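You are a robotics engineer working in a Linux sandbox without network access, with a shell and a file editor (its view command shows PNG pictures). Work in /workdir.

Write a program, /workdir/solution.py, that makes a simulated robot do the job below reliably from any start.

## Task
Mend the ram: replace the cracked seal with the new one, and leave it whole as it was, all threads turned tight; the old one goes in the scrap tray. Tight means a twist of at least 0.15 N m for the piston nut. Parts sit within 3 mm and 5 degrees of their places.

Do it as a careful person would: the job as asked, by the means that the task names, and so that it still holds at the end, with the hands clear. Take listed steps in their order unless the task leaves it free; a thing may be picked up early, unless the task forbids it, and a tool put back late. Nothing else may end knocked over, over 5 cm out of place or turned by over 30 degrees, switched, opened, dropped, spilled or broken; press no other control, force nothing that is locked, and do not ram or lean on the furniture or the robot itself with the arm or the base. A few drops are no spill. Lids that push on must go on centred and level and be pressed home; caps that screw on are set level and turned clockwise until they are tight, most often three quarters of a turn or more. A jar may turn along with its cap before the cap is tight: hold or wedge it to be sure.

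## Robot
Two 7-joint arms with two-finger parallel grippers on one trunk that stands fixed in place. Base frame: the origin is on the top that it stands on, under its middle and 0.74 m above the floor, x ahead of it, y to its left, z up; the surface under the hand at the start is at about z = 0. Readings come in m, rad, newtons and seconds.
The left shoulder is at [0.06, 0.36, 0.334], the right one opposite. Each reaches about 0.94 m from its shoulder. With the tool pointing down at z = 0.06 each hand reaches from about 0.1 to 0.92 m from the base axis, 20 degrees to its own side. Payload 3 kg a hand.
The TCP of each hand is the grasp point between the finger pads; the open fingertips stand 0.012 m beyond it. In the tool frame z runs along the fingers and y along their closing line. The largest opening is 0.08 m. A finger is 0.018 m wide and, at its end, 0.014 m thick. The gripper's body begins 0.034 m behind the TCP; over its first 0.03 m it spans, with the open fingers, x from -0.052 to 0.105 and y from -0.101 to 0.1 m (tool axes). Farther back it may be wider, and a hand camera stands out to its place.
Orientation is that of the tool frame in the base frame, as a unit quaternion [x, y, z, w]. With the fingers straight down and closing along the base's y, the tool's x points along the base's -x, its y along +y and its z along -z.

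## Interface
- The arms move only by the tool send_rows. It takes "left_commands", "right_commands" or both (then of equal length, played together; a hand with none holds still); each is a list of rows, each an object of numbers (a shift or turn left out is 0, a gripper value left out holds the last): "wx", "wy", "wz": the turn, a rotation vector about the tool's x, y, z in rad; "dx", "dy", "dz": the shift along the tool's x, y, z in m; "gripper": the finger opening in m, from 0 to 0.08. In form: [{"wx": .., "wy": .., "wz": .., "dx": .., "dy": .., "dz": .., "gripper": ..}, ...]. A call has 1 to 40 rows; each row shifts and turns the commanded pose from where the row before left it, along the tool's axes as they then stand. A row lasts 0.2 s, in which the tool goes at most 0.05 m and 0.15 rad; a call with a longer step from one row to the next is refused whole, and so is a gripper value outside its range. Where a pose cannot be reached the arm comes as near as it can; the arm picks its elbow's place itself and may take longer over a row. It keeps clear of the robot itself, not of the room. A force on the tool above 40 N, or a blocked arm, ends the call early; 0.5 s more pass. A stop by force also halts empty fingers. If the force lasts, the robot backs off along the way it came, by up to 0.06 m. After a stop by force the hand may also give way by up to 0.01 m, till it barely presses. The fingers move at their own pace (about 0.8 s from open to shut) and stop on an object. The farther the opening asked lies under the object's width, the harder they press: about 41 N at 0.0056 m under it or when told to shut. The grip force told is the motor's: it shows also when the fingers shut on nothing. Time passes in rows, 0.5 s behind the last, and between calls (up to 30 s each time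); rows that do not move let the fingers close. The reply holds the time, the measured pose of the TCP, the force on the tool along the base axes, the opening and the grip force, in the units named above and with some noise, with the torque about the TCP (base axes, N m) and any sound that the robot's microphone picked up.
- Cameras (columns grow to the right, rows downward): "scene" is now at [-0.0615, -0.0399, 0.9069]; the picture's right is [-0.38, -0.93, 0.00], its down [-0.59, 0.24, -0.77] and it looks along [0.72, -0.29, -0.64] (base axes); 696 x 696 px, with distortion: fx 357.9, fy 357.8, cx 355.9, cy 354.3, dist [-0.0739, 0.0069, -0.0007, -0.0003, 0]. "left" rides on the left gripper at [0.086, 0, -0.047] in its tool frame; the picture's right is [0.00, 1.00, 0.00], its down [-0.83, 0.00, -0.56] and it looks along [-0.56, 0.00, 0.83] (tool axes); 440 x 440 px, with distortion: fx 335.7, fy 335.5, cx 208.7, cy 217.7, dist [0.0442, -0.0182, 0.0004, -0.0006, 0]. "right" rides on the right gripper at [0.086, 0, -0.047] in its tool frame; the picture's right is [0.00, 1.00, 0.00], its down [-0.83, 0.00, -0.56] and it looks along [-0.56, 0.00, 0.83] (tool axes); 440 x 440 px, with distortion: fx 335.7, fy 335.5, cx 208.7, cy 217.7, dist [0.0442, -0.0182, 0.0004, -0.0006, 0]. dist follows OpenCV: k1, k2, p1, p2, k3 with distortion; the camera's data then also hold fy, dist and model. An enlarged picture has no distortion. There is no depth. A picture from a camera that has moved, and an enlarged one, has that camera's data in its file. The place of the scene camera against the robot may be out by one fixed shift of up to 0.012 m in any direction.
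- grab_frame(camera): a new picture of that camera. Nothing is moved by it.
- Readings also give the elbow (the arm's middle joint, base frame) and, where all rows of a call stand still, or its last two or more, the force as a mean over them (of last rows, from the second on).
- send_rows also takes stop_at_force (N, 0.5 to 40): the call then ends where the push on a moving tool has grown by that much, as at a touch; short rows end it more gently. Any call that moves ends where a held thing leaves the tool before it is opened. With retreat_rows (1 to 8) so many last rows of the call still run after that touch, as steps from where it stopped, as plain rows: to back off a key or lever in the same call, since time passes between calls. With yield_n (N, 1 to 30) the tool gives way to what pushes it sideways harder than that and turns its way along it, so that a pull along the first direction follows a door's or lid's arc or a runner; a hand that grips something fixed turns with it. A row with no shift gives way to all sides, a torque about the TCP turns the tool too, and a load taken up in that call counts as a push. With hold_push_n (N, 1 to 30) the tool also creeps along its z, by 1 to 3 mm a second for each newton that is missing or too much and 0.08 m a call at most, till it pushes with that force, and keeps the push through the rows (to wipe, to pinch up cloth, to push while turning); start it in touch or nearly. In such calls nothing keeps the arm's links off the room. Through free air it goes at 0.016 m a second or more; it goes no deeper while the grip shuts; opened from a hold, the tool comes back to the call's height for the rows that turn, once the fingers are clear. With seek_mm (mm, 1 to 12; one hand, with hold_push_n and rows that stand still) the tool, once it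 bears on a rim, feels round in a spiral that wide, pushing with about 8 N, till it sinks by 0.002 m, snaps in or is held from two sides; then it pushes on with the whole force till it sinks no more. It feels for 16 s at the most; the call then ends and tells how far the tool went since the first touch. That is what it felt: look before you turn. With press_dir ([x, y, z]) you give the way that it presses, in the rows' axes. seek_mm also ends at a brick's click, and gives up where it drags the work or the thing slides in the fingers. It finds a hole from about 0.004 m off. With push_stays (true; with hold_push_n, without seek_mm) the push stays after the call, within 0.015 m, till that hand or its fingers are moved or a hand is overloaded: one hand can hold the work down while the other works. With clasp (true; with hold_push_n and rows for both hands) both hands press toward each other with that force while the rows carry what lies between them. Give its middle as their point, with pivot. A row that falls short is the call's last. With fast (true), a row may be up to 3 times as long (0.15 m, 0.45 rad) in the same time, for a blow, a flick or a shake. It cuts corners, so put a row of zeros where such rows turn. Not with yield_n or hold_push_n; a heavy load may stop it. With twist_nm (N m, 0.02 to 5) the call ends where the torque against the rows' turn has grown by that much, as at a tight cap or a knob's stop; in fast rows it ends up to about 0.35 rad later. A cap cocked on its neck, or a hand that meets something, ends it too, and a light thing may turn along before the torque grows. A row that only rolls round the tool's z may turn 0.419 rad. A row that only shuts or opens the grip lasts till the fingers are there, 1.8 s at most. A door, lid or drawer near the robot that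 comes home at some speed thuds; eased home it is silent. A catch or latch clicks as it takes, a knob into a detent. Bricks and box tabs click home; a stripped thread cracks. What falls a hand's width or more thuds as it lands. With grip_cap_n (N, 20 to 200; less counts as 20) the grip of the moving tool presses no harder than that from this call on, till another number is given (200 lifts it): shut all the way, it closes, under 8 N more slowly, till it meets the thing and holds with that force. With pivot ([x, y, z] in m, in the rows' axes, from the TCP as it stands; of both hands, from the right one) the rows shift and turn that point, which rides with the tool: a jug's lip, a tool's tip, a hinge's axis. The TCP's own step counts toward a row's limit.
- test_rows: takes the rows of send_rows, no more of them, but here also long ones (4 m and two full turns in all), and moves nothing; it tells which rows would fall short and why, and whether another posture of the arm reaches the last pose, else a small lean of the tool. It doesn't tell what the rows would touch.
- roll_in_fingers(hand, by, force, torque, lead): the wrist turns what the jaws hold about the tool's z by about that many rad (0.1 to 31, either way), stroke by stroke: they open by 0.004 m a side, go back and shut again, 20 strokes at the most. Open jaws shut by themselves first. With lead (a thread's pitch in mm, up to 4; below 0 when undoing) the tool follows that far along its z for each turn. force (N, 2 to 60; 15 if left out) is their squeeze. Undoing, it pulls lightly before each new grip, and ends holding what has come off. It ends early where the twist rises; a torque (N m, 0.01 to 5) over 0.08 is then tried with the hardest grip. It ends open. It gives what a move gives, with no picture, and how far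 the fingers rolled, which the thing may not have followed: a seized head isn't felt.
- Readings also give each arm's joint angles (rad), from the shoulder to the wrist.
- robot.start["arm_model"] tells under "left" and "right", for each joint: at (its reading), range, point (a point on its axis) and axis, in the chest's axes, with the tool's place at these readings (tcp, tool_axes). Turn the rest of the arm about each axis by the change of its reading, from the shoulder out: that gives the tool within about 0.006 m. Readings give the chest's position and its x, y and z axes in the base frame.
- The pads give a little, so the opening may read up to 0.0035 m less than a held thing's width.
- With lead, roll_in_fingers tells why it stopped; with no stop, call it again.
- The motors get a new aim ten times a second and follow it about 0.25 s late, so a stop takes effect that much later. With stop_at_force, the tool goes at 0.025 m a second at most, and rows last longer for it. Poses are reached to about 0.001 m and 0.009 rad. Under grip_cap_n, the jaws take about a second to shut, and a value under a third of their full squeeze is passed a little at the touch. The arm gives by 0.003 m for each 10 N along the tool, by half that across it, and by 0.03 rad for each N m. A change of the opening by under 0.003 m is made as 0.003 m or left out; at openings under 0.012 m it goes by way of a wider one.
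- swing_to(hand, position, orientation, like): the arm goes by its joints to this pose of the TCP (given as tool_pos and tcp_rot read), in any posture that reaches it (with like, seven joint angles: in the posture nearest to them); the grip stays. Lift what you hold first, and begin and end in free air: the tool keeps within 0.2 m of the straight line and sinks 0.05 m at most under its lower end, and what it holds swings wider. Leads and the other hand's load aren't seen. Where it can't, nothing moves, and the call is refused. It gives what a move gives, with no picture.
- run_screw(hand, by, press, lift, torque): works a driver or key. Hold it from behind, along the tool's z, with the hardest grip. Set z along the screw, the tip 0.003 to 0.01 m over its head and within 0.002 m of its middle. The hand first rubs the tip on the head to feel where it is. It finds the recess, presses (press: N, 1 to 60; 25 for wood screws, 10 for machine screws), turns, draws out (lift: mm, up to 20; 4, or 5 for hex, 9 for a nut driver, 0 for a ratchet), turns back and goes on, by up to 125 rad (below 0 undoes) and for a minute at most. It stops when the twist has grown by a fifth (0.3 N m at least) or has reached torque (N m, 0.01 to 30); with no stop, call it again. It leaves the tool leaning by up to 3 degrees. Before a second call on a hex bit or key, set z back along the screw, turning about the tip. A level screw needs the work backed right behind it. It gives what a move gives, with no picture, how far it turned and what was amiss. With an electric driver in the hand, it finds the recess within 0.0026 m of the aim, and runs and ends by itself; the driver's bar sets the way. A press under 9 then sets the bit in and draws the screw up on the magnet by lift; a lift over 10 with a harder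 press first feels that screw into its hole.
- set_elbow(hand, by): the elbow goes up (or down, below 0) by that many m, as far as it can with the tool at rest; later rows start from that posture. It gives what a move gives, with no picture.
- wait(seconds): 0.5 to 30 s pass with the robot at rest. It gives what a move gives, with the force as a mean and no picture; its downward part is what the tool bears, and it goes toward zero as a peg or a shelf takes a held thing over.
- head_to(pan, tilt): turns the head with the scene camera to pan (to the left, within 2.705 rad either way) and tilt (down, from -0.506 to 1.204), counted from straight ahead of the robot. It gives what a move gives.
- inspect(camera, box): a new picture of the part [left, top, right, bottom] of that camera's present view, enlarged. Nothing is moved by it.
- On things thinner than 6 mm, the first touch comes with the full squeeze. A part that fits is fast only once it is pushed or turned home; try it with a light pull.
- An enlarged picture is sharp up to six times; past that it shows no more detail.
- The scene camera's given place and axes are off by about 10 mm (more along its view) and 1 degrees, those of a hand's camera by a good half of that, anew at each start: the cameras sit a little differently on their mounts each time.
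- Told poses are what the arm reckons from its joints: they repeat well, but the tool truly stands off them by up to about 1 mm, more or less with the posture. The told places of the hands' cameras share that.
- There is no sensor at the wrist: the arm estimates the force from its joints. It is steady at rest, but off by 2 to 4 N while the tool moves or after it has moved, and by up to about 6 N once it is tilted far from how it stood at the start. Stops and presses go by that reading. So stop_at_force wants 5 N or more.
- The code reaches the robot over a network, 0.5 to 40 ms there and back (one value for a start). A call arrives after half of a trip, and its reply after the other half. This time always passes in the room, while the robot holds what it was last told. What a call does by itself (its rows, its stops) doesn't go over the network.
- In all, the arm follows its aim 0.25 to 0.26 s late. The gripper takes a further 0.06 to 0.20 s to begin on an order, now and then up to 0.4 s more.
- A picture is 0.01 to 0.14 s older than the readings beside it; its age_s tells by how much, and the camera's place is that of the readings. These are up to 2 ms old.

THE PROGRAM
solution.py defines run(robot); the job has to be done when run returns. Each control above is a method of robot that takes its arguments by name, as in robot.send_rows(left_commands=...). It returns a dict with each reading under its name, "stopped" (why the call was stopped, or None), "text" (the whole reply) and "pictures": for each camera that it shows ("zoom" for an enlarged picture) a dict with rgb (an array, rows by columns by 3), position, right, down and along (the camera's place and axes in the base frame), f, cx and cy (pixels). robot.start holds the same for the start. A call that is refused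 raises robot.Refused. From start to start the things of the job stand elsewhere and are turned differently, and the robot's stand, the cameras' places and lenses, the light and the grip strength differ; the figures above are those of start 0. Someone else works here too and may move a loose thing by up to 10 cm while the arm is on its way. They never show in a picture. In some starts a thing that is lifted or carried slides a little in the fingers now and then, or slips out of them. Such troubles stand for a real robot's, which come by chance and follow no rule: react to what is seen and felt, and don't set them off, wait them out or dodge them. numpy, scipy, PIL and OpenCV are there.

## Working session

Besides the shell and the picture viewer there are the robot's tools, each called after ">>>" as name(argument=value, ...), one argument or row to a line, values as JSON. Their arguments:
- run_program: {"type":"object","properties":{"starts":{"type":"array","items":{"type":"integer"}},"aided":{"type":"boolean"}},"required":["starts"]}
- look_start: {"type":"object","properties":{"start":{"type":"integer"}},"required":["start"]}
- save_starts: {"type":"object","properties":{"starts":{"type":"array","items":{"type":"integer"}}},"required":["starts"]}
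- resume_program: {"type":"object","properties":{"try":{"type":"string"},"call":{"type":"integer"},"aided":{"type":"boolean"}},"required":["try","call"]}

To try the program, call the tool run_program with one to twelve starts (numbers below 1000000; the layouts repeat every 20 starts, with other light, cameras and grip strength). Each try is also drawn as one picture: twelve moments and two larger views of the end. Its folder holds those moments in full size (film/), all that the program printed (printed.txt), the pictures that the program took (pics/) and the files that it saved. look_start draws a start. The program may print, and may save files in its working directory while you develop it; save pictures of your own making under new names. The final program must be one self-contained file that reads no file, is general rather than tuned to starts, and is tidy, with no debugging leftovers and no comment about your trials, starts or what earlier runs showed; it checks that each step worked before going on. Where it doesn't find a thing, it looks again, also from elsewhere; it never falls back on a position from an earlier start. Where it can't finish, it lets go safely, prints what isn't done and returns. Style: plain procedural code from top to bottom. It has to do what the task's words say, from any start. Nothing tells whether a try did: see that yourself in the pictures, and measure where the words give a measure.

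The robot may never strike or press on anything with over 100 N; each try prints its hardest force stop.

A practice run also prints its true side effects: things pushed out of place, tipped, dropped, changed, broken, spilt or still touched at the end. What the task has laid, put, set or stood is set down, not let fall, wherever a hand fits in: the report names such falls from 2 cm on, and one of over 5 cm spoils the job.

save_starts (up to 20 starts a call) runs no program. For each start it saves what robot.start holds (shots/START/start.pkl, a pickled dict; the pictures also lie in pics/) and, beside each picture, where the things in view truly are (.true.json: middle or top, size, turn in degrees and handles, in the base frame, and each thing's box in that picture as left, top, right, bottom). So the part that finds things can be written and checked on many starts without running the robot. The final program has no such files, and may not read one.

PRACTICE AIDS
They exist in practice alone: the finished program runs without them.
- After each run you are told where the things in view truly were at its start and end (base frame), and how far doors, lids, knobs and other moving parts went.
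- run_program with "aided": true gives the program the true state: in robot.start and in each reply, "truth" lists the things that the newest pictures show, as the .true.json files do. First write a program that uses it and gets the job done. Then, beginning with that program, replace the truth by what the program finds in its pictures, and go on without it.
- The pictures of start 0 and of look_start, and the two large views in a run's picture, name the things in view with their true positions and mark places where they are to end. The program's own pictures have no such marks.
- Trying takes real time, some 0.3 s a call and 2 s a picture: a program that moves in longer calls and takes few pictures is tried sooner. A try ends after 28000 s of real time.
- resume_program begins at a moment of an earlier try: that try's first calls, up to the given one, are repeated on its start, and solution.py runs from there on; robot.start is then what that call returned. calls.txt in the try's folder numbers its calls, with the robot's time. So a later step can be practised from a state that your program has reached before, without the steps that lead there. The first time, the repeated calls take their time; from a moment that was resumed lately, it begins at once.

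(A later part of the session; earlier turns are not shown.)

```bash
cd /workdir && cat dev/src/10_head.py dev/src/20_arm.py
```

```text
"""Mend the ram: strip the piston, swap its cracked seal for the new one and build it up again.

The scene camera gives the lie of the bench, the hand cameras (calibrated on the ram) the exact
places. Every move is checked against a model of the arms and of what stands on the bench.
Lengths are in metres, angles in radians; a pose is a pair (position, axes as columns).
"""
import itertools

import cv2
import numpy as np
from scipy.sparse.csgraph import dijkstra
from scipy.spatial.transform import Rotation

UP = np.array([0.0, 0.0, 1.0])
LEVEL = np.eye(3)
FLIP = np.diag([1.0, -1.0, -1.0])
ORIGIN = (np.zeros(3), LEVEL)
OTHER = {'right': 'left', 'left': 'right'}

# The parts: height of the underside when in place, own height, outer and bore radius, how far
# above the underside the fingers end, and the colour.
PARTS = {
    'piston nut': dict(seat=0.1505, height=0.014, outer=0.0125, bore=0.0063, bite=0.003, colour='steel'),
    'thick washer': dict(seat=0.1455, height=0.005, outer=0.016, bore=0.0075, bite=0.0008, colour='steel'),
    'cushion sleeve': dict(seat=0.1255, height=0.020, outer=0.013, bore=0.0075, bite=0.004, colour='brass'),
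    'buffer ring': dict(seat=0.1165, height=0.009, outer=0.019, bore=0.0075, bite=0.002, colour='red'),
    'piston plate': dict(seat=0.1065, height=0.010, outer=0.0245, bore=0.0075, bite=0.002, colour='steel'),
    'guide ring': dict(seat=0.098, height=0.008, outer=0.025, bore=0.0186, bite=0.002, colour='dark'),
    'backing ring': dict(seat=0.092, height=0.006, outer=0.0255, bore=0.0186, bite=0.0017, colour='white'),
    'cracked seal': dict(seat=0.082, height=0.010, outer=0.0255, bore=0.0186, bite=0.0025, colour='tan'),
    'new seal': dict(seat=0.082, height=0.010, outer=0.0257, bore=0.0186, bite=0.002, colour='azure'),
}
NUT, OLD_SEAL, NEW_SEAL = 'piston nut', 'cracked seal', 'new seal'
RINGS = ['thick washer', 'cushion sleeve', 'buffer ring', 'piston plate', 'guide ring', 'backing ring']
ROD_TOP, HUB_TOP, HUB_RADIUS = 0.169, 0.1065, 0.018
NUT_FLATS, PITCH, THREAD_TURNS = 0.019, 0.00175, 6.05
BOLTS = list(itertools.product((-0.063, 0.063), (-0.043, 0.043)))
MAST = [((-0.035, -0.035, 0), (0.035, 0.035, 0.085)), ((-0.11, -0.028, 0.08), (0.075, 0.028, 0.107)),
        ((-0.12, -0.022, 0.1), (0.018, 0.022, 0.4)), ((-0.2, -0.03, 0.4), (-0.015, 0.03, 0.8))]
SHEET_LEAN, SHEET_HEIGHT, TRAY_FLOOR = np.radians(26), 0.297, 0.004

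# Leaning this far, the palm passes the rod and the hand still stays off the bench.
LEAN = np.radians(48)
REST = np.array([0.0, -0.6, -1.2, 2.0, -0.5, 1.5, 0.3])
LEG = np.array([0.6, 0.6, 0.8, 0.6, 1.1, 0.9, 2.0])  # how far each joint goes in one swing

# The right arm above its foot, stretched upright, as balls (link, x, y, z from the shoulder, radius).
# The left arm is its mirror image.
ARM_BALLS = np.array([
    (0, 0, 0, -0.19, 0.07), (1, 0, 0, -0.11, 0.065), (1, 0, -0.07, 0, 0.06),
    (2, 0, 0.07, 0, 0.06), (2, 0, 0, 0.12, 0.065), (3, 0, 0, 0.22, 0.06), (3, 0.08, 0.055, 0.316, 0.058),
    (4, 0.08, -0.055, 0.316, 0.058), (4, 0, 0, 0.41, 0.06), (5, 0, 0.01, 0.48, 0.06), (5, 0, 0.07, 0.55, 0.04),
    (5, 0, 0.085, 0.62, 0.04), (5, 0, 0.075, 0.7, 0.055), (6, 0, 0, 0.7, 0.055), (6, -0.088, 0, 0.665, 0.05),
    (6, -0.088, 0, 0.72, 0.05), (7, -0.088, 0, 0.78, 0.048), (7, -0.088, 0, 0.845, 0.045),
    (7, -0.088, 0.07, 0.835, 0.045), (7, -0.088, -0.07, 0.835, 0.045), (7, 0.002, 0, 0.848, 0.025),
    (7, -0.088, 0.04, 0.9, 0.022), (7, -0.088, -0.04, 0.9, 0.022)])
BALL_LINK = ARM_BALLS[:, 0].astype(int)
BALL_RADIUS = ARM_BALLS[:, 4]
GIVE = 0.0003  # how far the arm gives for each newton
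ROOMY = 0.03   # more room than this is no better
SWING_ROOM = 0.02
EDGE = 0.06    # change of log colour per pixel that makes an edge

STATE = {}     # the robot, its last readings, and how the job stands
ARMS = {}      # for each hand: the arm's model, what it holds, where it finds the ram
MOUNT = {}     # for each camera: its shift and turn on its mount
WOOD = {}      # for each camera: the colour of the bench
FIXED = {}     # poses of the ram, the leaflet, the tray, the block and the tube
LYING = {}     # poses of the loose parts on the bench


class Unfinished(Exception):
    """The job cannot be carried on."""


# ---------------------------------------------------------------- geometry

def turned(vector):
    return Rotation.from_rotvec(vector).as_matrix()


def turn_of(matrix):
    return Rotation.from_matrix(matrix).as_rotvec()


def unit(vector):
    return vector / np.maximum(np.linalg.norm(vector, axis=-1, keepdims=True), 1e-12)


def wrapped(angle, period=2 * np.pi):
    return (angle + period / 2) % period - period / 2


def heading(angle):
    return np.stack([np.cos(angle), np.sin(angle), 0 * angle], -1)


def bearing(vector):
    return np.arctan2(vector[..., 1], vector[..., 0])


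def circle_of(count):
    return np.arange(count) * 2 * np.pi / count


def pointing(azimuth, lean):
    """Tool axes with the fingers leaning from straight down toward an azimuth, camera in front."""
    ahead = heading(azimuth)
    x = ahead * np.cos(lean) + UP * np.sin(lean)
    z = ahead * np.sin(lean) - UP * np.cos(lean)
    return np.stack([x, np.cross(z, x), z], -1)


def facing(axis):
    """Axes whose z is the given one, turned as little as can be from level."""
    across = np.cross(UP, axis)
    size = np.linalg.norm(across, axis=-1, keepdims=True)
    return turned(unit(across + [1e-9, 0, 0]) * np.arctan2(size, axis[..., 2:]))


def tilt_of(axes):
    return float(np.arccos(np.clip(axes[2, 2], -1, 1)))


def solid(pose, low, high, margin, radius=0.0, wall=None):
    """A box in a pose's axes; a radius rounds it outward in x and y, a wall makes it hollow."""
    low, high = np.array(low, float), np.array(high, float)
    return dict(middle=pose[0] + pose[1] @ (low + high) / 2, axes=pose[1], half=(high - low) / 2,
                margin=margin, radius=radius, wall=wall)


def round_solid(pose, low, high, radius, margin, wall=None):
    return solid(pose, (0, 0, low), (0, 0, high), margin, radius, wall)


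def distance(points, thing):
    """Signed distance of points from a solid."""
    x, y, z = np.moveaxis(np.abs((points - thing['middle']) @ thing['axes']) - thing['half'], -1, 0)
    flat = np.hypot(np.maximum(x, 0), np.maximum(y, 0)) + np.minimum(np.maximum(x, y), 0) - thing['radius']
    if thing['wall']:
        flat = np.maximum(flat, -flat - thing['wall'])
    return np.hypot(np.maximum(flat, 0), np.maximum(z, 0)) + np.minimum(np.maximum(flat, z), 0)


def room_for(points, radii, solids):
    """For each set of balls, the least room to the solids beyond their margins."""
    room = np.full(len(points), ROOMY)
    if not len(points):
        return room
    middle = points.mean(1)
    reach = (np.linalg.norm(points - middle[:, None], axis=2) + radii).max()
    for thing in solids:
        near = distance(middle, thing) < reach + ROOMY + thing['margin']
        if near.any():
            room[near] = np.minimum(room[near], (distance(points[near], thing) - radii).min(1) - thing['margin'])
    return room


def skin_of(boxes, spacing):
    """Points on the faces of boxes."""
    points = []
    for box in boxes:
        grid = np.array(list(itertools.product(*[np.linspace(-1, 1, int(2 * half / spacing) + 2) for half in box['half']])))
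        points.append(box['middle'] + (grid[(np.abs(grid) == 1).any(1)] * box['half']) @ box['axes'].T)
    return np.vstack(points)


def hand_boxes(pose):
    """The gripper's body with its camera, for a pose of the tool."""
    camera = (pose[0] + pose[1] @ (0.086, 0, -0.047), pose[1] @ turned((0, -0.594, 0)))
    boxes = [((-0.02, -0.102, -0.06), (0.02, 0.102, -0.034)), ((-0.03, -0.102, -0.1), (0.03, 0.102, -0.06)),
             ((-0.052, -0.016, -0.08), (-0.03, 0.016, -0.0455)), ((0.03, -0.006, -0.1), (0.085, 0.006, -0.066)),
             ((-0.042, -0.042, -0.155), (0.042, 0.042, -0.1)), ((-0.022, -0.09, -0.135), (0.022, 0.09, -0.1))]
    return [solid(pose, low, high, 0.0) for low, high in boxes] + [solid(camera, (-0.013, -0.013, -0.025), (0.013, 0.013, 0.001), 0.0)]


def finger_boxes(pose, opening):
    boxes = []
    for side, (width, thickness, back, front) in itertools.product(
            (1, -1), ((0.009, 0.014, -0.009, 0.012), (0.01, 0.02, -0.02, -0.009), (0.0105, 0.027, -0.036, -0.02))):
        near, far = sorted((side * opening / 2, side * (opening / 2 + thickness)))
        boxes.append(solid(pose, (-width, near, back), (width, far, front), 0.0))
    return boxes


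HAND_SKIN = skin_of(hand_boxes(ORIGIN), 0.013)
BENCH = solid(ORIGIN, (-2, -2, -1), (2, 2, 0), 0.0)


# ---------------------------------------------------------------- what stands on the bench

def part_solids(name, pose, margin=0.002):
    """A part's pose is that of its middle."""
    top, outer, bore = PARTS[name]['height'] / 2, PARTS[name]['outer'], PARTS[name]['bore']
    steps = [(top, NUT_FLATS / 2), (0.002 - top, outer)] if name == NUT else [(top, outer)]
    return [round_solid(pose, -top, height, radius, margin, radius - bore) for height, radius in steps]


def seated(name, ram):
    return ram[0] + UP * (PARTS[name]['seat'] + PARTS[name]['height'] / 2), ram[1]


def stack_solids(ram):
    """The rod with all that is on it."""
    return ([round_solid(ram, 0.03, ROD_TOP, 0.005, 0.006), round_solid(ram, 0.06, 0.082, 0.025, 0.004),
             round_solid(ram, 0.06, HUB_TOP, HUB_RADIUS, 0.004)]
            + [thing for name in STATE['on rod'] for thing in part_solids(name, seated(name, ram), 0.004)])


def sheet_of(leaflet):
    return leaflet[0], leaflet[1] @ turned((-SHEET_LEAN, 0, 0))


def solids_of(name, pose):
    """What stands fast on the bench, as solids."""
    if name == 'ram':
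        return ([solid(pose, (-0.075, -0.055, 0), (0.075, 0.055, 0.012), 0.002),
                 solid(pose, (-0.04, -0.026, 0), (0.04, 0.026, 0.038), 0.002)]
                + [solid(pose, (x - 0.006, -0.032, 0.019), (x + 0.006, 0.032, 0.032), 0.001) for x in (-0.028, 0.028)]
                + [round_solid((pose[0] + pose[1] @ (*bolt, 0), LEVEL), 0, 0.02, 0.006, 0.002) for bolt in BOLTS])
    if name == 'leaflet':
        return [solid(sheet_of(pose), (-0.21, 0, 0), (0.21, 0.06, SHEET_HEIGHT), 0.012),
                solid(pose, (-0.21, 0.13, 0), (0.21, 0.195, 0.2), 0.012)]
    if name == 'tray':
        return [solid(pose, (-0.07, -0.055, 0), (0.07, 0.055, 0.032), 0.003, wall=0.003)]
    if name == 'block':
        return [solid(pose, (-0.04, -0.04, 0), (0.04, 0.04, 0.01), 0.0015), round_solid(pose, 0, 0.016, 0.015, 0.0015)]
    return [solid(pose, (-0.125, -0.04, 0), (0.125, 0.04, 0.09), 0.015)]


def feet():
    """What the head's mast and the arms stand on."""
    solids = [round_solid(ORIGIN, 0, 0.055, 0.05, 0.005)]
    for foot in [(arm['shoulder'] * (1, 1, 0), LEVEL) for arm in ARMS.values()]:
        solids += [round_solid(foot, 0, 0.14, 0.07, 0.025), solid(foot, (-0.15, -0.078, 0), (0, 0.078, 0.13), 0.006),
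                   solid(foot, (-0.15, -0.09, 0), (0.008, 0.09, 0.02), 0.003)]
    return solids


def bench_solids(without=()):
    """All that a hand has to keep clear of, the head's mast included, but for the things named."""
    solids = feet() + [solid(ORIGIN, low, high, 0.007) for low, high in MAST if 'mast' not in without]
    for name, pose in FIXED.items():
        solids += solids_of(name, pose) * (name not in without)
    if 'ram' in FIXED and 'stack' not in without:
        solids += stack_solids(FIXED['ram'])
    return solids + [thing for name, pose in LYING.items() if name not in without for thing in part_solids(name, pose)]

# ---------------------------------------------------------------- the arms

def load_arm(hand, start):
    model, chest = start['arm_model'][hand], np.array(start['chest position'])
    low, high = np.array(model['range']).T
    arm = ARMS[hand] = dict(
        at=np.array(model['at']), low=low, high=high, point=np.array(model['point']) + chest,
        axis=unit(np.array(model['axis'])), tcp=np.array(model['tcp']) + chest,
        tool=turned(turn_of(np.array(model['tool_axes']).T)), ram=None, holds=None, gripped=0.0)
    arm['shoulder'] = arm['point'][0]
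    turns, shifts = links(hand, np.zeros((1, 7)))
    upright = arm['shoulder'] + ARM_BALLS[:, 1:4] * (1, 1 if hand == 'right' else -1, 1)
    arm['balls'] = np.einsum('kji,kj->ki', turns[0, BALL_LINK], upright - shifts[0, BALL_LINK])


def links(hand, joints):
    """How each link is turned and shifted from where the arm's model has it."""
    arm = ARMS[hand]
    own = turned(((joints - arm['at'])[..., None] * arm['axis']).reshape(-1, 3)).reshape(-1, 7, 3, 3)
    slide = arm['point'] - np.einsum('nkij,kj->nki', own, arm['point'])
    turns, shifts = np.tile(LEVEL, (len(joints), 8, 1, 1)), np.zeros((len(joints), 8, 3))
    for k in range(7):
        shifts[:, k + 1] = shifts[:, k] + (turns[:, k] @ slide[:, k, :, None])[..., 0]
        turns[:, k + 1] = turns[:, k] @ own[:, k]
    return turns, shifts


def tool_at(hand, joints):
    turns, shifts = links(hand, np.atleast_2d(joints))
    return turns[:, 7] @ ARMS[hand]['tcp'] + shifts[:, 7], turns[:, 7] @ ARMS[hand]['tool']


def balls_at(hand, joints):
    turns, shifts = links(hand, np.atleast_2d(joints))
    return np.einsum('nkij,kj->nki', turns[:, BALL_LINK], ARMS[hand]['balls']) + shifts[:, BALL_LINK]


def strain(hand, joints):
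    """How awkward postures are (near the joints' ends, twisted, or with a straight wrist), and its slope."""
    arm = ARMS[hand]
    above, below = np.exp((arm['low'] - joints) / 0.15), np.exp((joints - arm['high']) / 0.15)
    cost, slope = 3 * (above + below).sum(1), 20 * (below - above)
    straight = np.exp(-(joints[:, 5] / 0.25) ** 2)
    slope[:, 2] += 0.6 * joints[:, 2]
    slope[:, 5] -= 32 * joints[:, 5] * straight
    return cost + 0.3 * joints[:, 2] ** 2 + straight, slope


def solve_joints(hand, places, axes, joints, steps, ease=0.15):
    """Joint angles for tool poses, from given ones on, and whether they get there."""
    arm = ARMS[hand]
    joints = np.array(joints, float)
    low, high = np.minimum(arm['low'] + 0.03, joints), np.maximum(arm['high'] - 0.03, joints)
    stuck = np.zeros(joints.shape, bool)
    for step in range(steps + 1):
        turns, shifts = links(hand, joints)
        tcp = turns[:, 7] @ arm['tcp'] + shifts[:, 7]
        miss = np.hstack([places - tcp, 0.3 * turn_of(axes @ (turns[:, 7] @ arm['tool']).transpose(0, 2, 1))])
        if step == steps:
            return joints, np.linalg.norm(miss, axis=1) < 0.002
        about = np.einsum('nkij,kj->nki', turns[:, :7], arm['axis'])
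        through = np.einsum('nkij,kj->nki', turns[:, :7], arm['point']) + shifts[:, :7]
        effect = np.concatenate([np.cross(about, tcp[:, None] - through), 0.3 * about], 2) * ~stuck[..., None]
        relief = -ease * np.clip(strain(hand, joints)[1], -1, 1) * (step < 0.7 * steps)
        rest = miss - np.einsum('nki,nk->ni', effect, relief)
        change = relief + (effect @ np.linalg.solve(effect.transpose(0, 2, 1) @ effect + 2e-4 * np.eye(6), rest[..., None]))[..., 0]
        joints += change * np.minimum(1, 0.5 / np.maximum(np.abs(change).max(1, keepdims=True), 1e-9))
        stuck = (joints < low) | (joints > high)
        joints = np.clip(joints, low, high)


def first_guesses(hand, places, axes):
    """Three postures for each pose to start from, with the last joint already rolled about right."""
    arm = ARMS[hand]
    swing = bearing(places - 0.2 * axes[:, :, 2] - arm['shoulder']) * arm['axis'][0, 2]
    guesses = []
    for twist, bend in ((0.0, 1.3), (2.0, 0.8), (-2.0, 0.8)):
        joints = np.column_stack([swing, np.tile((0.2, 0, 2.2, twist, bend, 0), (len(places), 1))])
        wanted = tool_at(hand, joints)[1].transpose(0, 2, 1) @ axes
        roll = np.arctan2(wanted[:, 1, 0] - wanted[:, 0, 1], wanted[:, 0, 0] + wanted[:, 1, 1]) * roll_sense(hand)
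        middle = (arm['low'][6] + arm['high'][6]) / 2
        joints[:, 6] = middle + wrapped(roll - middle)
        guesses.append(np.clip(joints, arm['low'] + 0.03, arm['high'] - 0.03))
    return guesses


def roll_sense(hand):
    return np.sign(ARMS[hand]['axis'][6] @ ARMS[hand]['tool'][:, 2])


def hand_room(places, axes, opening, solids, load=()):
    """Room round the hand and its load; none if it would go into the bench."""
    skin = np.vstack([HAND_SKIN, skin_of(finger_boxes(ORIGIN, opening), 0.007), *load])
    rooms = []
    for first in range(0, len(places), 500):
        points = places[first:first + 500, None] + skin @ axes[first:first + 500].transpose(0, 2, 1)
        above = (points[:, :len(HAND_SKIN), 2].min(1) > 0.003) & (points[:, :, 2].min(1) > -0.002)
        rooms.append(np.where(above, room_for(points, 0.0, solids), -1))
    return np.concatenate(rooms)


def gaps(balls, these, others, those):
    apart = np.linalg.norm(balls[:, these, None] - others[:, None, those], axis=3)
    return (apart - BALL_RADIUS[these, None] - BALL_RADIUS[those]).min((1, 2))


def arm_room(hand, joints, solids, other):
    """Room round the arm: to the bench and its things, to itself, and to the other arm's posture."""
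    balls, others = balls_at(hand, joints), balls_at(OTHER[hand], other)
    arm = (BALL_LINK > 2) & (BALL_LINK < 7)
    return np.min([room_for(balls[:, arm], BALL_RADIUS[arm] + 0.008, solids),
                   (balls[:, arm, 2] - BALL_RADIUS[arm]).min(1) - 0.01,
                   gaps(balls, BALL_LINK >= 6, balls, BALL_LINK <= 3) - 0.012,
                   gaps(balls, BALL_LINK < 7, others, BALL_LINK >= 0) - 0.015,
                   gaps(balls, BALL_LINK == 7, others, BALL_LINK < 7) - 0.015], 0)


def tightness(room):
    return np.where(room > 0, 2 * (1 - np.minimum(room, ROOMY) / ROOMY) ** 2, np.inf)


def postures(hand, places, axes, opening, solids, like=None):
    """The easiest posture for each tool pose, and its cost (infinite where there is none)."""
    cost = tightness(hand_room(places, axes, opening, solids))
    best, least = np.zeros((len(places), 7)), np.full(len(places), np.inf)
    free = np.flatnonzero(np.isfinite(cost) & (np.linalg.norm(places - ARMS[hand]['shoulder'], axis=1) < 0.97))
    if not len(free):
        return best, least
    guesses = first_guesses(hand, places[free], axes[free]) if like is None else [np.broadcast_to(like, best.shape)[free]]
    for guess in guesses:
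        joints, there = solve_joints(hand, places[free], axes[free], guess, 40 if like is None else 20)
        total = np.where(there, cost[free] + strain(hand, joints)[0] + tightness(arm_room(hand, joints, solids, REST)), np.inf)
        better = total < least[free]
        best[free[better]], least[free[better]] = joints[better], total[better]
    return best, least
```

```bash
cd /workdir && cat dev/src/30_move.py
```

```text
# ---------------------------------------------------------------- moving

def call(control, **arguments):
    reply = getattr(STATE['robot'], control)(**arguments)
    if 'left_tool_pos' in reply:
        STATE['readings'] = reply
    return reply


def pose_of(hand):
    readings = STATE['readings']
    return np.array(readings[hand + '_tool_pos']), Rotation.from_quat(readings[hand + '_tcp_rot']).as_matrix()


def joints_of(hand):
    return np.array(STATE['readings'][hand + '_joint angles'])


def opening_of(hand):
    return STATE['readings'][hand + '_opening']


def shifted(pose, vector):
    return pose[0] + vector, pose[1]


def line(start, end, step=0.035, long_way=False):
    """Poses from one (left out) to another; the turn about the vertical goes the short or the long way."""
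    spin = wrapped(bearing(end[1][:, 1]) - bearing(start[1][:, 1]))
    spin -= 2 * np.pi * np.sign(spin) * long_way
    rest = turn_of(start[1].T @ turned(-UP * spin) @ end[1])
    count = int(np.ceil(max(np.linalg.norm(end[0] - start[0]) / step, (abs(spin) + np.linalg.norm(rest)) / 0.14, 1e-3)))
    return [(start[0] + (end[0] - start[0]) * share, turned(UP * spin * share) @ start[1] @ turned(rest * share))
            for share in np.arange(1, count + 1) / count]


def rows_through(poses):
    return [dict(zip(('dx', 'dy', 'dz', 'wx', 'wy', 'wz'), map(float, [*(b[0] - a[0]) @ a[1], *turn_of(a[1].T @ b[1])])))
            for a, b in zip(poses, poses[1:])]


def send(hand, rows, **options):
    """Plays rows; tells whether they ran to their end."""
    for first in range(0, len(rows), 40):
        if call('send_rows', **{hand + '_commands': rows[first:first + 40]}, **options)['stopped']:
            return False
    return True


def within_reach(hand, poses):
    """The robot's own word on a path that begins where the hand is."""
    rows = rows_through(poses[:-1:len(poses) // 39 + 1] + poses[-1:])
    return 'fall short' not in call('test_rows', **{hand + '_commands': rows})['text']


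def run_along(hand, poses):
    return send(hand, rows_through(poses)) and np.linalg.norm(pose_of(hand)[0] - poses[-1][0]) < 0.01


def move(hand, goal, step=0.03, **options):
    start = pose_of(hand)
    return send(hand, rows_through([start] + line(start, goal, step)) + [{}], **options)


def lift(hand, height, step=0.03, **options):
    return move(hand, shifted(pose_of(hand), UP * height), step, **options)


def settle(hand, goal, within=0.0003):
    """Takes out what the arm falls short of a pose."""
    for _ in range(4):
        place, axes = pose_of(hand)
        if np.linalg.norm(goal[0] - place) < within and np.linalg.norm(turn_of(axes.T @ goal[1])) < 0.012:
            break
        move(hand, goal, 0.01)


def unwind(hand, joints):
    """Rolls the wrist back to where it stands in a posture."""
    roll = (joints[6] - joints_of(hand)[6]) * roll_sense(hand)
    count = int(abs(roll) / 0.3) + 1
    send(hand, [{'wz': float(roll / count)}] * count)


def open_to(hand, opening):
    send(hand, [{'gripper': float(min(opening, 0.08))}])
    ARMS[hand]['holds'] = None


def load_of(hand):
    """Points round the part that the hand holds, in tool axes."""
    if not ARMS[hand]['holds']:
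        return []
    name, (place, axes) = ARMS[hand]['holds']
    rim = PARTS[name]['outer'] * heading(circle_of(16))
    return [place + (rim * size + UP * side * PARTS[name]['height'] / 2) @ axes.T for side in (1, -1) for size in (1, 0.5)]


def surroundings(hand, without=()):
    other = pose_of(OTHER[hand])
    return bench_solids(without) + hand_boxes(other) + finger_boxes(other, opening_of(OTHER[hand]))


def follow(hand, joints, poses, solids, room=0.0):
    """The posture at the end of a path, or None where the arm can't follow it freely."""
    places, axes = map(np.array, zip(*poses))
    rooms = hand_room(places, axes, opening_of(hand), solids, load_of(hand))
    if rooms.min() < min(room, rooms[0] - 0.001, max(rooms[-1] - 0.001, 0)):
        return None
    track = [joints]
    for k in range(1, len(poses)):
        following, there = solve_joints(hand, places[k:k + 1], axes[k:k + 1], [track[-1]], 4, 0.02)
        if not there[0] or np.abs(following[0] - track[-1]).max() > 0.7:
            return None
        track.append(following[0])
    rooms = arm_room(hand, np.array(track), solids, joints_of(OTHER[hand]))
    return track[-1] if rooms.min() > min(-0.005, rooms[0] - 0.002) else None


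def glide(hand, goal, joints):
    """Goes up, across and down to a pose, as low as there is room; tells whether it got there."""
    start, solids = pose_of(hand), surroundings(hand)
    floor = max(start[0][2], goal[0][2])
    for long_way, height in itertools.product((False, True), [0.0, floor] + [z for z in (0.08, 0.13, 0.21, 0.26, 0.33, 0.4) if z > floor]):
        over = [shifted(pose, UP * max(height - pose[0][2], 0)) for pose in (start, goal)]
        path = [start] + line(start, over[0]) + [over[0]] + line(over[0], over[1], long_way=long_way) + [over[1]] + line(over[1], goal)
        end = follow(hand, joints_of(hand), path, solids, 0.012)
        if end is not None and np.abs(end - joints).max() < 1.5 and within_reach(hand, path):
            return run_along(hand, path)
    return False


def room_in(hand, joints, solids):
    """Room round the arm, the hand and its load in some postures."""
    return np.minimum(hand_room(*tool_at(hand, joints), opening_of(hand), solids, load_of(hand)),
                      arm_room(hand, joints, solids, joints_of(OTHER[hand])) + 0.015)


def way_up(hand, pose, joints, solids):
    """A path straight up from a pose till there is room to swing, and the posture at its end."""
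    path, top = [pose], joints
    for height in (0.03, 0.06, 0.1, 0.15):
        longer = [pose] + line(pose, shifted(pose, UP * height))
        end = follow(hand, joints, longer, solids) if room_in(hand, top[None], solids)[0] < ROOMY else None
        if end is None:
            break
        path, top = longer, end
    return path, top


def passable(hand, start, end, solids):
    """Whether the joints can go straight from one posture to another; near a tight end less room will do."""
    for step in (0.25, 0.03):
        joints = np.linspace(start, end, int(np.abs(end - start).max() / step) + 3)
        rooms, places = room_in(hand, joints, solids), tool_at(hand, joints)[0]
        needs = [rooms[k] - 0.002 + 0.1 * np.linalg.norm(places - places[k], axis=1) for k in (0, -1)]
        if (rooms < np.minimum(SWING_ROOM, np.minimum(*needs))).any():
            return False
    return True


def waypoints(hand, start, end, solids):
    """Free postures above and beside the straight way of the joints."""
    random = STATE['random']
    joints = start + np.clip(random.uniform(-0.4, 1.4, (160, 1)), 0, 1) * (end - start)
    places, axes = tool_at(hand, joints)
    offsets = random.uniform(0.2, 1, (160, 1)) * (random.normal(0, 0.13, (160, 3)) + UP * 0.3)
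    joints = solve_joints(hand, places + offsets, turned(random.normal(0, 0.15, (160, 3))) @ axes, joints, 10)[0]
    return joints[room_in(hand, joints, solids) > SWING_ROOM + 0.004]


def route(hand, start, end, solids):
    """Postures by way of which the joints get freely from one posture to another; none if there is no way."""
    if passable(hand, start, end, solids):
        return [end]
    nodes = np.vstack([start, end, waypoints(hand, start, end, solids)])
    places, cleared = tool_at(hand, nodes)[0], set()
    costs = 0.1 + np.linalg.norm(places[:, None] - places, axis=2) + 0.15 * np.linalg.norm(nodes[:, None] - nodes, axis=2)
    for _ in range(300):
        following = dijkstra(costs, indices=1, return_predecessors=True)[1]
        if following[0] < 0:
            break
        path = [0]
        while path[-1] != 1:
            path.append(following[path[-1]])
        for one, other in zip(path, path[1:]):
            if (one, other) not in cleared and not passable(hand, nodes[one], nodes[other], solids):
                costs[one, other] = costs[other, one] = np.inf
                break
            cleared.add((one, other))
        else:
            return list(nodes[path[1:]])
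    return []


def swing_through(hand, stations):
    """Goes by the joints through some postures, in legs so short that the arm takes them straight."""
    for end in stations:
        start = joints_of(hand)
        for joints in np.linspace(start, end, int(np.max(np.abs(end - start) / LEG)) + 2)[1:]:
            place, axes = (value[0] for value in tool_at(hand, joints))
            try:
                if call('swing_to', hand=hand, position=place.tolist(), like=joints.tolist(),
                        orientation=Rotation.from_matrix(axes).as_quat().tolist())['stopped']:
                    return False
            except STATE['robot'].Refused:
                return False
    return bool(stations)


def swing(hand, goal, joints):
    """Goes up, over by the joints and down to a pose; tells whether it got there."""
    load, solids = ARMS[hand]['holds'], surroundings(hand) + [BENCH]
    coming, top = way_up(hand, goal, joints, solids)
    for _ in range(2):
        leaving, _ = way_up(hand, pose_of(hand), joints_of(hand), solids)
        if len(leaving) > 1 and not has_lost(hand, load) and within_reach(hand, leaving):
            run_along(hand, leaving)
        if not has_lost(hand, load) and swing_through(hand, route(hand, joints_of(hand), top, solids)):
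            path = [pose_of(hand), *coming[::-1]]
            return len(coming) == 1 or (within_reach(hand, path) and run_along(hand, path))
    return False


def travel(hand, goal, joints):
    """Takes the hand to a pose, in about the given posture; tells whether it got there."""
    load = ARMS[hand]['holds']
    return glide(hand, goal, joints) or (not has_lost(hand, load) and swing(hand, goal, joints))


def swings_aside(hand):
    return np.abs(joints_of(hand) - REST).max() < 0.1 or swing(hand, tuple(value[0] for value in tool_at(hand, REST)), REST)


def rest(hand):
    """Takes the arm off to its side, out of the work and out of the head's view; the other one first, where that hems it in."""
    for _ in range(4):
        if swings_aside(hand) or (swings_aside(OTHER[hand]) and swings_aside(hand)):
            return
        lift(hand, 0.05, stop_at_force=10)
    raise Unfinished(f'the {hand} arm finds no way to its side')


def still_holds(hand):
    if STATE['readings'][hand + '_grasp_force'] < 8 or opening_of(hand) < max(0.003, ARMS[hand]['gripped'] - 0.005):
        ARMS[hand]['holds'] = None
    return ARMS[hand]['holds'] is not None


def has_lost(hand, load):
    return load is not None and not still_holds(hand)
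```

```bash
cd /workdir && cat dev/src/60_handle.py
```

```text
# ---------------------------------------------------------------- gripping, and setting down

def width_of(name):
    return NUT_FLATS if name == NUT else 2 * PARTS[name]['outer']


def goes_on_hub(name):
    return PARTS[name]['bore'] > HUB_RADIUS


def gape_for(name):
    return width_of(name) + 0.014


def fingertips(axes, lean, height):
    """Places of the TCP that put leaning fingers on the z axis, with their lowest edge at a height."""
    aside = 0.009 * min(1.0, lean / LEAN)
    return UP * (height + (0.009 - abs(aside)) * abs(np.sin(lean))) - axes @ (-aside, 0, 0.012)


def fingers_at(azimuths, leans, height):
    """The same for some azimuths at each of some leans, as places and axes."""
    return (np.concatenate([fingertips(pointing(azimuths, lean), lean, height) for lean in leans]),
            np.concatenate([pointing(azimuths, lean) for lean in leans]))


def grips(name, pose, leans, count=24):
    """Tool poses that take a part across its rim; the nut's are square to its flats."""
    azimuths = circle_of(6 if name == NUT and count <= 24 else count) + np.pi / 6
    places, axes = fingers_at(azimuths, leans, PARTS[name]['bite'] - PARTS[name]['height'] / 2)
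    return pose[0] + places @ pose[1].T, pose[1] @ axes


def righting(axis):
    """For a part's axis in tool axes: the lean of the hand on the bench that rights it best, and how far it stays tipped."""
    lean = np.clip(np.arctan2(axis[..., 0], np.abs(axis[..., 1]) - axis[..., 2]), -0.43, LEAN + 0.04)
    return lean, np.arccos(np.clip(axis[..., 0] * np.sin(lean) - axis[..., 2] * np.cos(lean), -1, 1))


def approaches(hand, places, axes, away, opening, solids, extra=0.0):
    """Those tool poses that a hand can come to in a straight line from some way off, easiest first."""
    away = np.broadcast_to(away, places.shape)
    there, cost = postures(hand, places, axes, opening, solids)
    free = np.flatnonzero(np.isfinite(cost))
    if not len(free):
        return []
    before, more = postures(hand, places[free] + away[free], axes[free], opening, solids, there[free])
    cost = (cost + extra)[free] + 0.5 * more + (0.5 if ARMS[hand]['holds'] else 0.15) * np.abs(before - joints_of(hand)).max(1)
    return [dict(hand=hand, cost=cost[k], pose=(places[free[k]], axes[free[k]]), away=away[free[k]], opening=opening,
                 there=there[free[k]], before=before[k]) for k in np.argsort(cost) if np.isfinite(cost[k])]


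def easiest_first(ways):
    return sorted(ways, key=lambda way: way['cost'])


def stand_off(way):
    """Takes the hand to where an approach begins."""
    start = shifted(way['pose'], way['away'])
    return travel(way['hand'], start, way['before']) and within_reach(way['hand'], [pose_of(way['hand']), *line(start, way['pose'], 0.02)])


def differs(way, other):
    return other['hand'] != way['hand'] or np.abs(other['before'] - way['before']).max() > 0.3


def first_reached(ways):
    """Takes a hand to the start of the first approach that works out, and tells which; None if there is none."""
    for _ in range(8):
        if not ways:
            break
        way = ways[0]
        hand, load = way['hand'], ARMS[way['hand']]['holds']
        rest(OTHER[hand])
        if not load and abs(opening_of(hand) - way['opening']) > 0.002:
            open_to(hand, way['opening'])
        reached = stand_off(way)
        if has_lost(hand, load):
            break
        if reached:
            return way
        ways = [other for other in ways if differs(way, other)]
    return None


def hold(hand, name, pose):
    """Notes where a part sits in the hand. Taken across its rim it is centred; of a ring, either face may be its top."""
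    place, axes = pose_of(hand)
    offset, turn = (pose[0] - place) @ axes, axes.T @ pose[1]
    offset[1] *= abs(offset[1]) > 0.01
    ARMS[hand].update(holds=(name, (offset, turn @ FLIP if name != NUT and turn[2, 2] > 0 else turn)), gripped=opening_of(hand))


def held_pose(hand):
    (place, axes), (offset, turn) = pose_of(hand), ARMS[hand]['holds'][1]
    return place + axes @ offset, axes @ turn


def carrying(hand, places, axes):
    """Tool poses that bring the held part to some poses."""
    offset, turn = ARMS[hand]['holds'][1]
    return places - axes @ turn.T @ offset, axes @ turn.T


def laying(hand, floors, azimuths):
    """Tool poses that lay the held part, as level as can be, on each of some places from each of some sides."""
    name, (offset, turn) = ARMS[hand]['holds']
    tips, axes = fingers_at(azimuths, [righting(turn[:, 2])[0]], 0.0)
    places = UP * depth_of(name, axes[0] @ turn) - axes @ offset
    places = floors[:, None] + places + UP * max(0, tips[0, 2] - places[0, 2])
    return places.reshape(-1, 3), np.tile(axes, (len(floors), 1, 1))


def close_on(hand, name, pose, grip, about=None):
    """Goes in to a grip and shuts the fingers; tells whether they have the part: squarely, or anyhow at about a given width."""
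    gape = opening_of(hand)
    if move(hand, grip, 0.01, stop_at_force=12) or np.linalg.norm(pose_of(hand)[0] - grip[0]) < 0.002:
        settle(hand, grip)
        send(hand, [{'gripper': 0.0}])
        low, high = (about - 0.0075, about + 0.005) if about else (width_of(name) - 0.004, width_of(name) + 0.0015)
        if max(low, 0.003) < opening_of(hand) < high:
            hold(hand, name, pose)
            return True
        open_to(hand, gape)
    return False


def bear_down(hand, way, force):
    """Lowers the hand by a way, bears there with about a force and eases off; tells how much it fell short."""
    goal = pose_of(hand)[0][2] - way
    for _ in range(3):
        before = pose_of(hand)[0][2] - goal
        free = lift(hand, -before - GIVE * force, 0.002, stop_at_force=min(40, 1.5 * force + 4))
        short = pose_of(hand)[0][2] - goal
        if free:
            lift(hand, short + GIVE * force)
        if free or short < 0.001 or before - short < 0.0007:
            break
    return short


def set_down(way, floor=0.0):
    """From the start of an approach, sets the held part down and backs off; tells whether it lies there."""
    hand = way['hand']
    name = ARMS[hand]['holds'][0]
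    move(hand, shifted(way['pose'], UP * 0.014), 0.015, stop_at_force=12)
    if not still_holds(hand):
        return False
    bear_down(hand, pose_of(hand)[0][2] - way['pose'][0][2], 5)
    if not still_holds(hand):
        return False
    place = held_pose(hand)[0] * (1, 1, 0) + UP * (floor + PARTS[name]['height'] / 2)
    upright = tilt_of(held_pose(hand)[1]) < 0.8
    open_to(hand, opening_of(hand) + 0.01)
    move(hand, shifted(way['pose'], way['away']), 0.02)
    quality, pose = find_flat([picture(hand)], name, place, 0.012) if upright else (0.0, None)
    if quality > 0.65:
        LYING[name] = pose
    return quality > 0.65


def hangs_on_hub(name):
    return off_rod(LYING[name][0]) < 0.02


def way_out(name):
    """How far a loose part has to be lifted: off the bench, or over the end of the rod."""
    return UP * (ROD_TOP + 0.03 - LYING[name][0][2] if hangs_on_hub(name) else 0.05)


def square_ways(name, hand, lean):
    """Ways to take a part that lies flat so that it sits level in a hand that leans so."""
    if tilt_of(LYING[name][1]) > 0.03 or hangs_on_hub(name):
        return []
    return approaches(hand, *grips(name, LYING[name], [lean]), way_out(name), gape_for(name), bench_solids((name,)))


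def loose_grips(name):
    """Kinds of grip for a part however it lies: across its rim, by its wall or by its faces.
    Each is places, axes, the width between the fingers, the play beside that, and a cost."""
    (place, turn), hangs = LYING[name], hangs_on_hub(name)
    outer, bore, height = (PARTS[name][key] for key in ('outer', 'bore', 'height'))
    leans = np.radians(np.arange(-48, 73, 12))
    if abs(turn[2, 2]) < 0.4:
        leans, sides = np.radians(np.arange(-24, 49, 6)), circle_of(36)
        rim, faces = (fingers_at(bearing(turn[:, 2]) + aside, leans, -0.005) for aside in (sides, circle_of(2) + np.pi / 2))
        return [(place + rim[0], rim[1], 2 * outer, 0.014, np.tile(6 * np.abs(np.sin(sides)), len(leans))),
                (place + faces[0], faces[1], height, 0.014, 1.0)]
    places, axes = map(np.concatenate, zip(*[grips(name, (place + UP * 0.001, face), leans, 48) for face in (turn, turn @ FLIP)]))
    outward = np.repeat([turn[:, 2], -turn[:, 2]], len(places) // 2, 0)
    kinds = [(places, axes, 2 * outer, 0.014, 0.0), (places + 0.35 * height * outward, axes, 2 * outer, 0.008, 4.0)]
    if hangs:
        kinds.append((places - 0.003 * outward, axes, 2 * outer, 0.014, -2.0))
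    if goes_on_hub(name):
        kinds += [(places + side * (outer + bore) / 2 * axes[:, :, 1], axes, outer - bore, 0.014, 1.0 + 4 * hangs) for side in (1, -1)]
    return kinds


def loose_ways(name):
    """Ways to take a part however it lies; those that can right it come first."""
    ways, whim = [], heading(STATE['random'].uniform(0, 2 * np.pi, 1))[0]  # so that a second try comes from another side
    for hand, (places, axes, width, play, doubt) in itertools.product(OTHER, loose_grips(name)):
        axis = LYING[name][1][:, 2] @ axes
        tipped = righting(axis if name == NUT else axis * np.copysign(1, -axis[:, 2:]))[1]
        extra = doubt + 6 * tipped + 8 * np.abs(axes[:, 2, 1]) * hangs_on_hub(name) + 0.4 * axes[:, :, 1] @ whim
        ways += [dict(way, about=width) for way in approaches(hand, places, axes, way_out(name), width + play, bench_solids((name,)), extra)]
    return easiest_first(ways)


def parking_ways(hand, then):
    """Ways to set the held part on the bare bench; then names a hand and a lean that are to take it from there."""
    name, ram, solids = ARMS[hand]['holds'][0], FIXED['ram'][0], bench_solids()
    spots = STATE['bare'][room_for(STATE['bare'][:, None] + UP * 0.01, PARTS[name]['outer'], solids + STATE['kept free']) > 0.015]
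    spots = nearest_first(spots[(np.linalg.norm(spots - ram, axis=1) > 0.14) & (spots[:, 0] > 0.1)], ram)
    ways = []
    for first in range(0, min(len(spots), 720), 40):
        batch, sides = spots[first:first + 40], circle_of(12)
        extra = 8 * np.linalg.norm(batch - ram, axis=1) + 3 * ~in_sight(ram + UP * 0.2, batch + UP * 0.1, solids)
        if then:
            places, axes = grips(name, (UP * PARTS[name]['height'] / 2, LEVEL), then[1:], count=12)
            places, axes = (batch[:, None] + places).reshape(-1, 3), np.tile(axes, (len(batch), 1, 1))
            joints, cost = postures(then[0], places, axes, gape_for(name), solids)
            cost = np.maximum(cost, postures(then[0], places + UP * 0.05, axes, gape_for(name), solids, joints)[1])
            extra += np.minimum(cost.reshape(len(batch), -1).min(1), 8)
        ways = easiest_first(ways + approaches(hand, *laying(hand, batch, sides), UP * 0.05, gape_for(name), solids, np.repeat(extra, len(sides))))
        if len(ways) > 8 and ways[0]['cost'] < 8 * np.linalg.norm(batch[-1] - ram) + 3:
            break
    return ways


def park(hand, then=None):
    """Sets the held part down on the bench; tells whether it lies where it was meant to."""
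    name = ARMS[hand]['holds'][0]
    way = first_reached(parking_ways(hand, then))
    if way is None and ARMS[hand]['holds']:
        raise Unfinished(f'there is no place to set the {name} down')
    return way is not None and set_down(way)


def put_down(hand, name, then=None):
    """Parks a part that the hand should be holding; finds it again where it has got away."""
    if not (still_holds(hand) and park(hand, then)):
        recover(name, pose_of(hand)[0])


def pick(name, way):
    """From the start of an approach, picks a part up after a last look; tells the hand that holds it, or None."""
    hand, known, view = way['hand'], LYING[name], picture(way['hand'])
    if tilt_of(known[1]) < 0.03:
        quality, pose = find_flat([view], name, known[0], 0.012)
    else:
        quality, pose = match_part([view], name, [(grid_round(known[0], 0.005, 0.001), known[1])], 0.0015,
                                   (0.002, 0.002, 0.0007, 0.02, 0.02), bench_solids((name, 'mast')))
    if quality < 0.6:
        recover(name, known[0])
        return None
    LYING[name] = pose
    spin = wrapped(bearing(pose[1][:, 0]) - bearing(known[1][:, 0]), np.pi / 3) * (name == NUT and 'about' not in way)
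    if np.linalg.norm(pose[0] - known[0]) > 0.004 or abs(spin) > 0.2:
        return None
    twist = turned(UP * spin)
    grip = pose[0] + twist @ (way['pose'][0] - known[0]), twist @ way['pose'][1]
    move(hand, shifted(grip, way['away'] / 2), 0.02)
    if close_on(hand, name, (pose[0], twist @ known[1]), grip, way.get('about')):
        del LYING[name]
    move(hand, shifted(grip, way['away']), 0.015)
    if still_holds(hand):
        return hand
    recover(name, pose[0])
    return None


def pull_costs(name, places, axes, pulls, solids):
    """For each pull and each tool pose: how little it frees a part, and how tight it gets for the hand."""
    place, outer = LYING[name][0], PARTS[name]['outer']
    free = STATE['bare'][room_for(STATE['bare'][:, None] + UP * 0.02, 0.05, solids) > 0.02]
    room = sum(room_for(place + share * pulls[:, None], outer, solids) for share in (0.25, 0.5, 1))
    remains = np.linalg.norm(place + pulls[:, None] - free, axis=2).min(1)
    return (60 * remains - 100 * room)[:, None] + [tightness(hand_room(places + pull, axes, 0.0, solids)) for pull in pulls]


def drag(name):
    """Draws a part out toward the free bench, with the shut fingertips in its bore, on its top or on its near rim."""
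    (place, turn), pulls, leans = LYING[name], 0.04 * heading(circle_of(16)), np.radians(np.arange(-36, 61, 12))
    for caution, aside in ((1.0, 0.0), (1.0, 0.7), (0.4, 0.0), (0.4, 0.7))[::1 if tilt_of(turn) < 0.1 else 2]:
        places, axes = fingers_at(circle_of(36), leans, place[2] + depth_of(name, turn) * (aside > 0 or not goes_on_hub(name)))
        places += place * (1, 1, 0) - aside * PARTS[name]['outer'] * unit(axes[:, :, 2] * (1, 1, 0))
        solids = [dict(thing, margin=caution * thing['margin']) for thing in bench_solids((name,))]
        extra = pull_costs(name, places, axes, pulls, solids).min(0) + np.repeat(np.abs(leans), 36)
        way = first_reached(easiest_first(way for hand in OTHER for way in approaches(hand, places, axes, way_out(name), 0.0, solids, extra)))
        if way:
            break
    else:
        raise Unfinished(f'the {name} lies where no hand gets at it')
    hand, pull = way['hand'], pulls[np.argmin(pull_costs(name, way['pose'][0][None], way['pose'][1][None], pulls, solids))]
    bear_down(hand, way['away'][2], 5)
    lift(hand, -5 * GIVE)
    move(hand, shifted(pose_of(hand), pull), 0.005, stop_at_force=15)
    lift(hand, way['away'][2], stop_at_force=15)
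    recover(name, place + pull)


def shift(name, then=None):
    """Moves a part from where it lies awkwardly to a free place."""
    STATE['kept free'].append(round_solid((LYING[name][0], LEVEL), -0.01, 0.01, 0.0, 0.0))
    ways = loose_ways(name)
    hand = pull_off(name, ways) if name in (OLD_SEAL, NEW_SEAL) and hangs_on_hub(name) else None
    if hand is None:
        way = first_reached(ways)
        hand = pick(name, way) if way else drag(name)
    if hand:
        put_down(hand, name, then)


def fetch(name, hand, lean):
    """Picks a part up so that it sits level in a hand that leans so; tells whether it did,
    which it does not where the part has dropped onto the rod."""
    for attempt in range(10):
        if name not in LYING:
            return False
        way = first_reached(square_ways(name, hand, lean)) if attempt % 4 < 3 else None
        if way is None:
            shift(name, (hand, lean))
        elif pick(name, way):
            return True
    raise Unfinished(f'the {name} could not be picked up')
```

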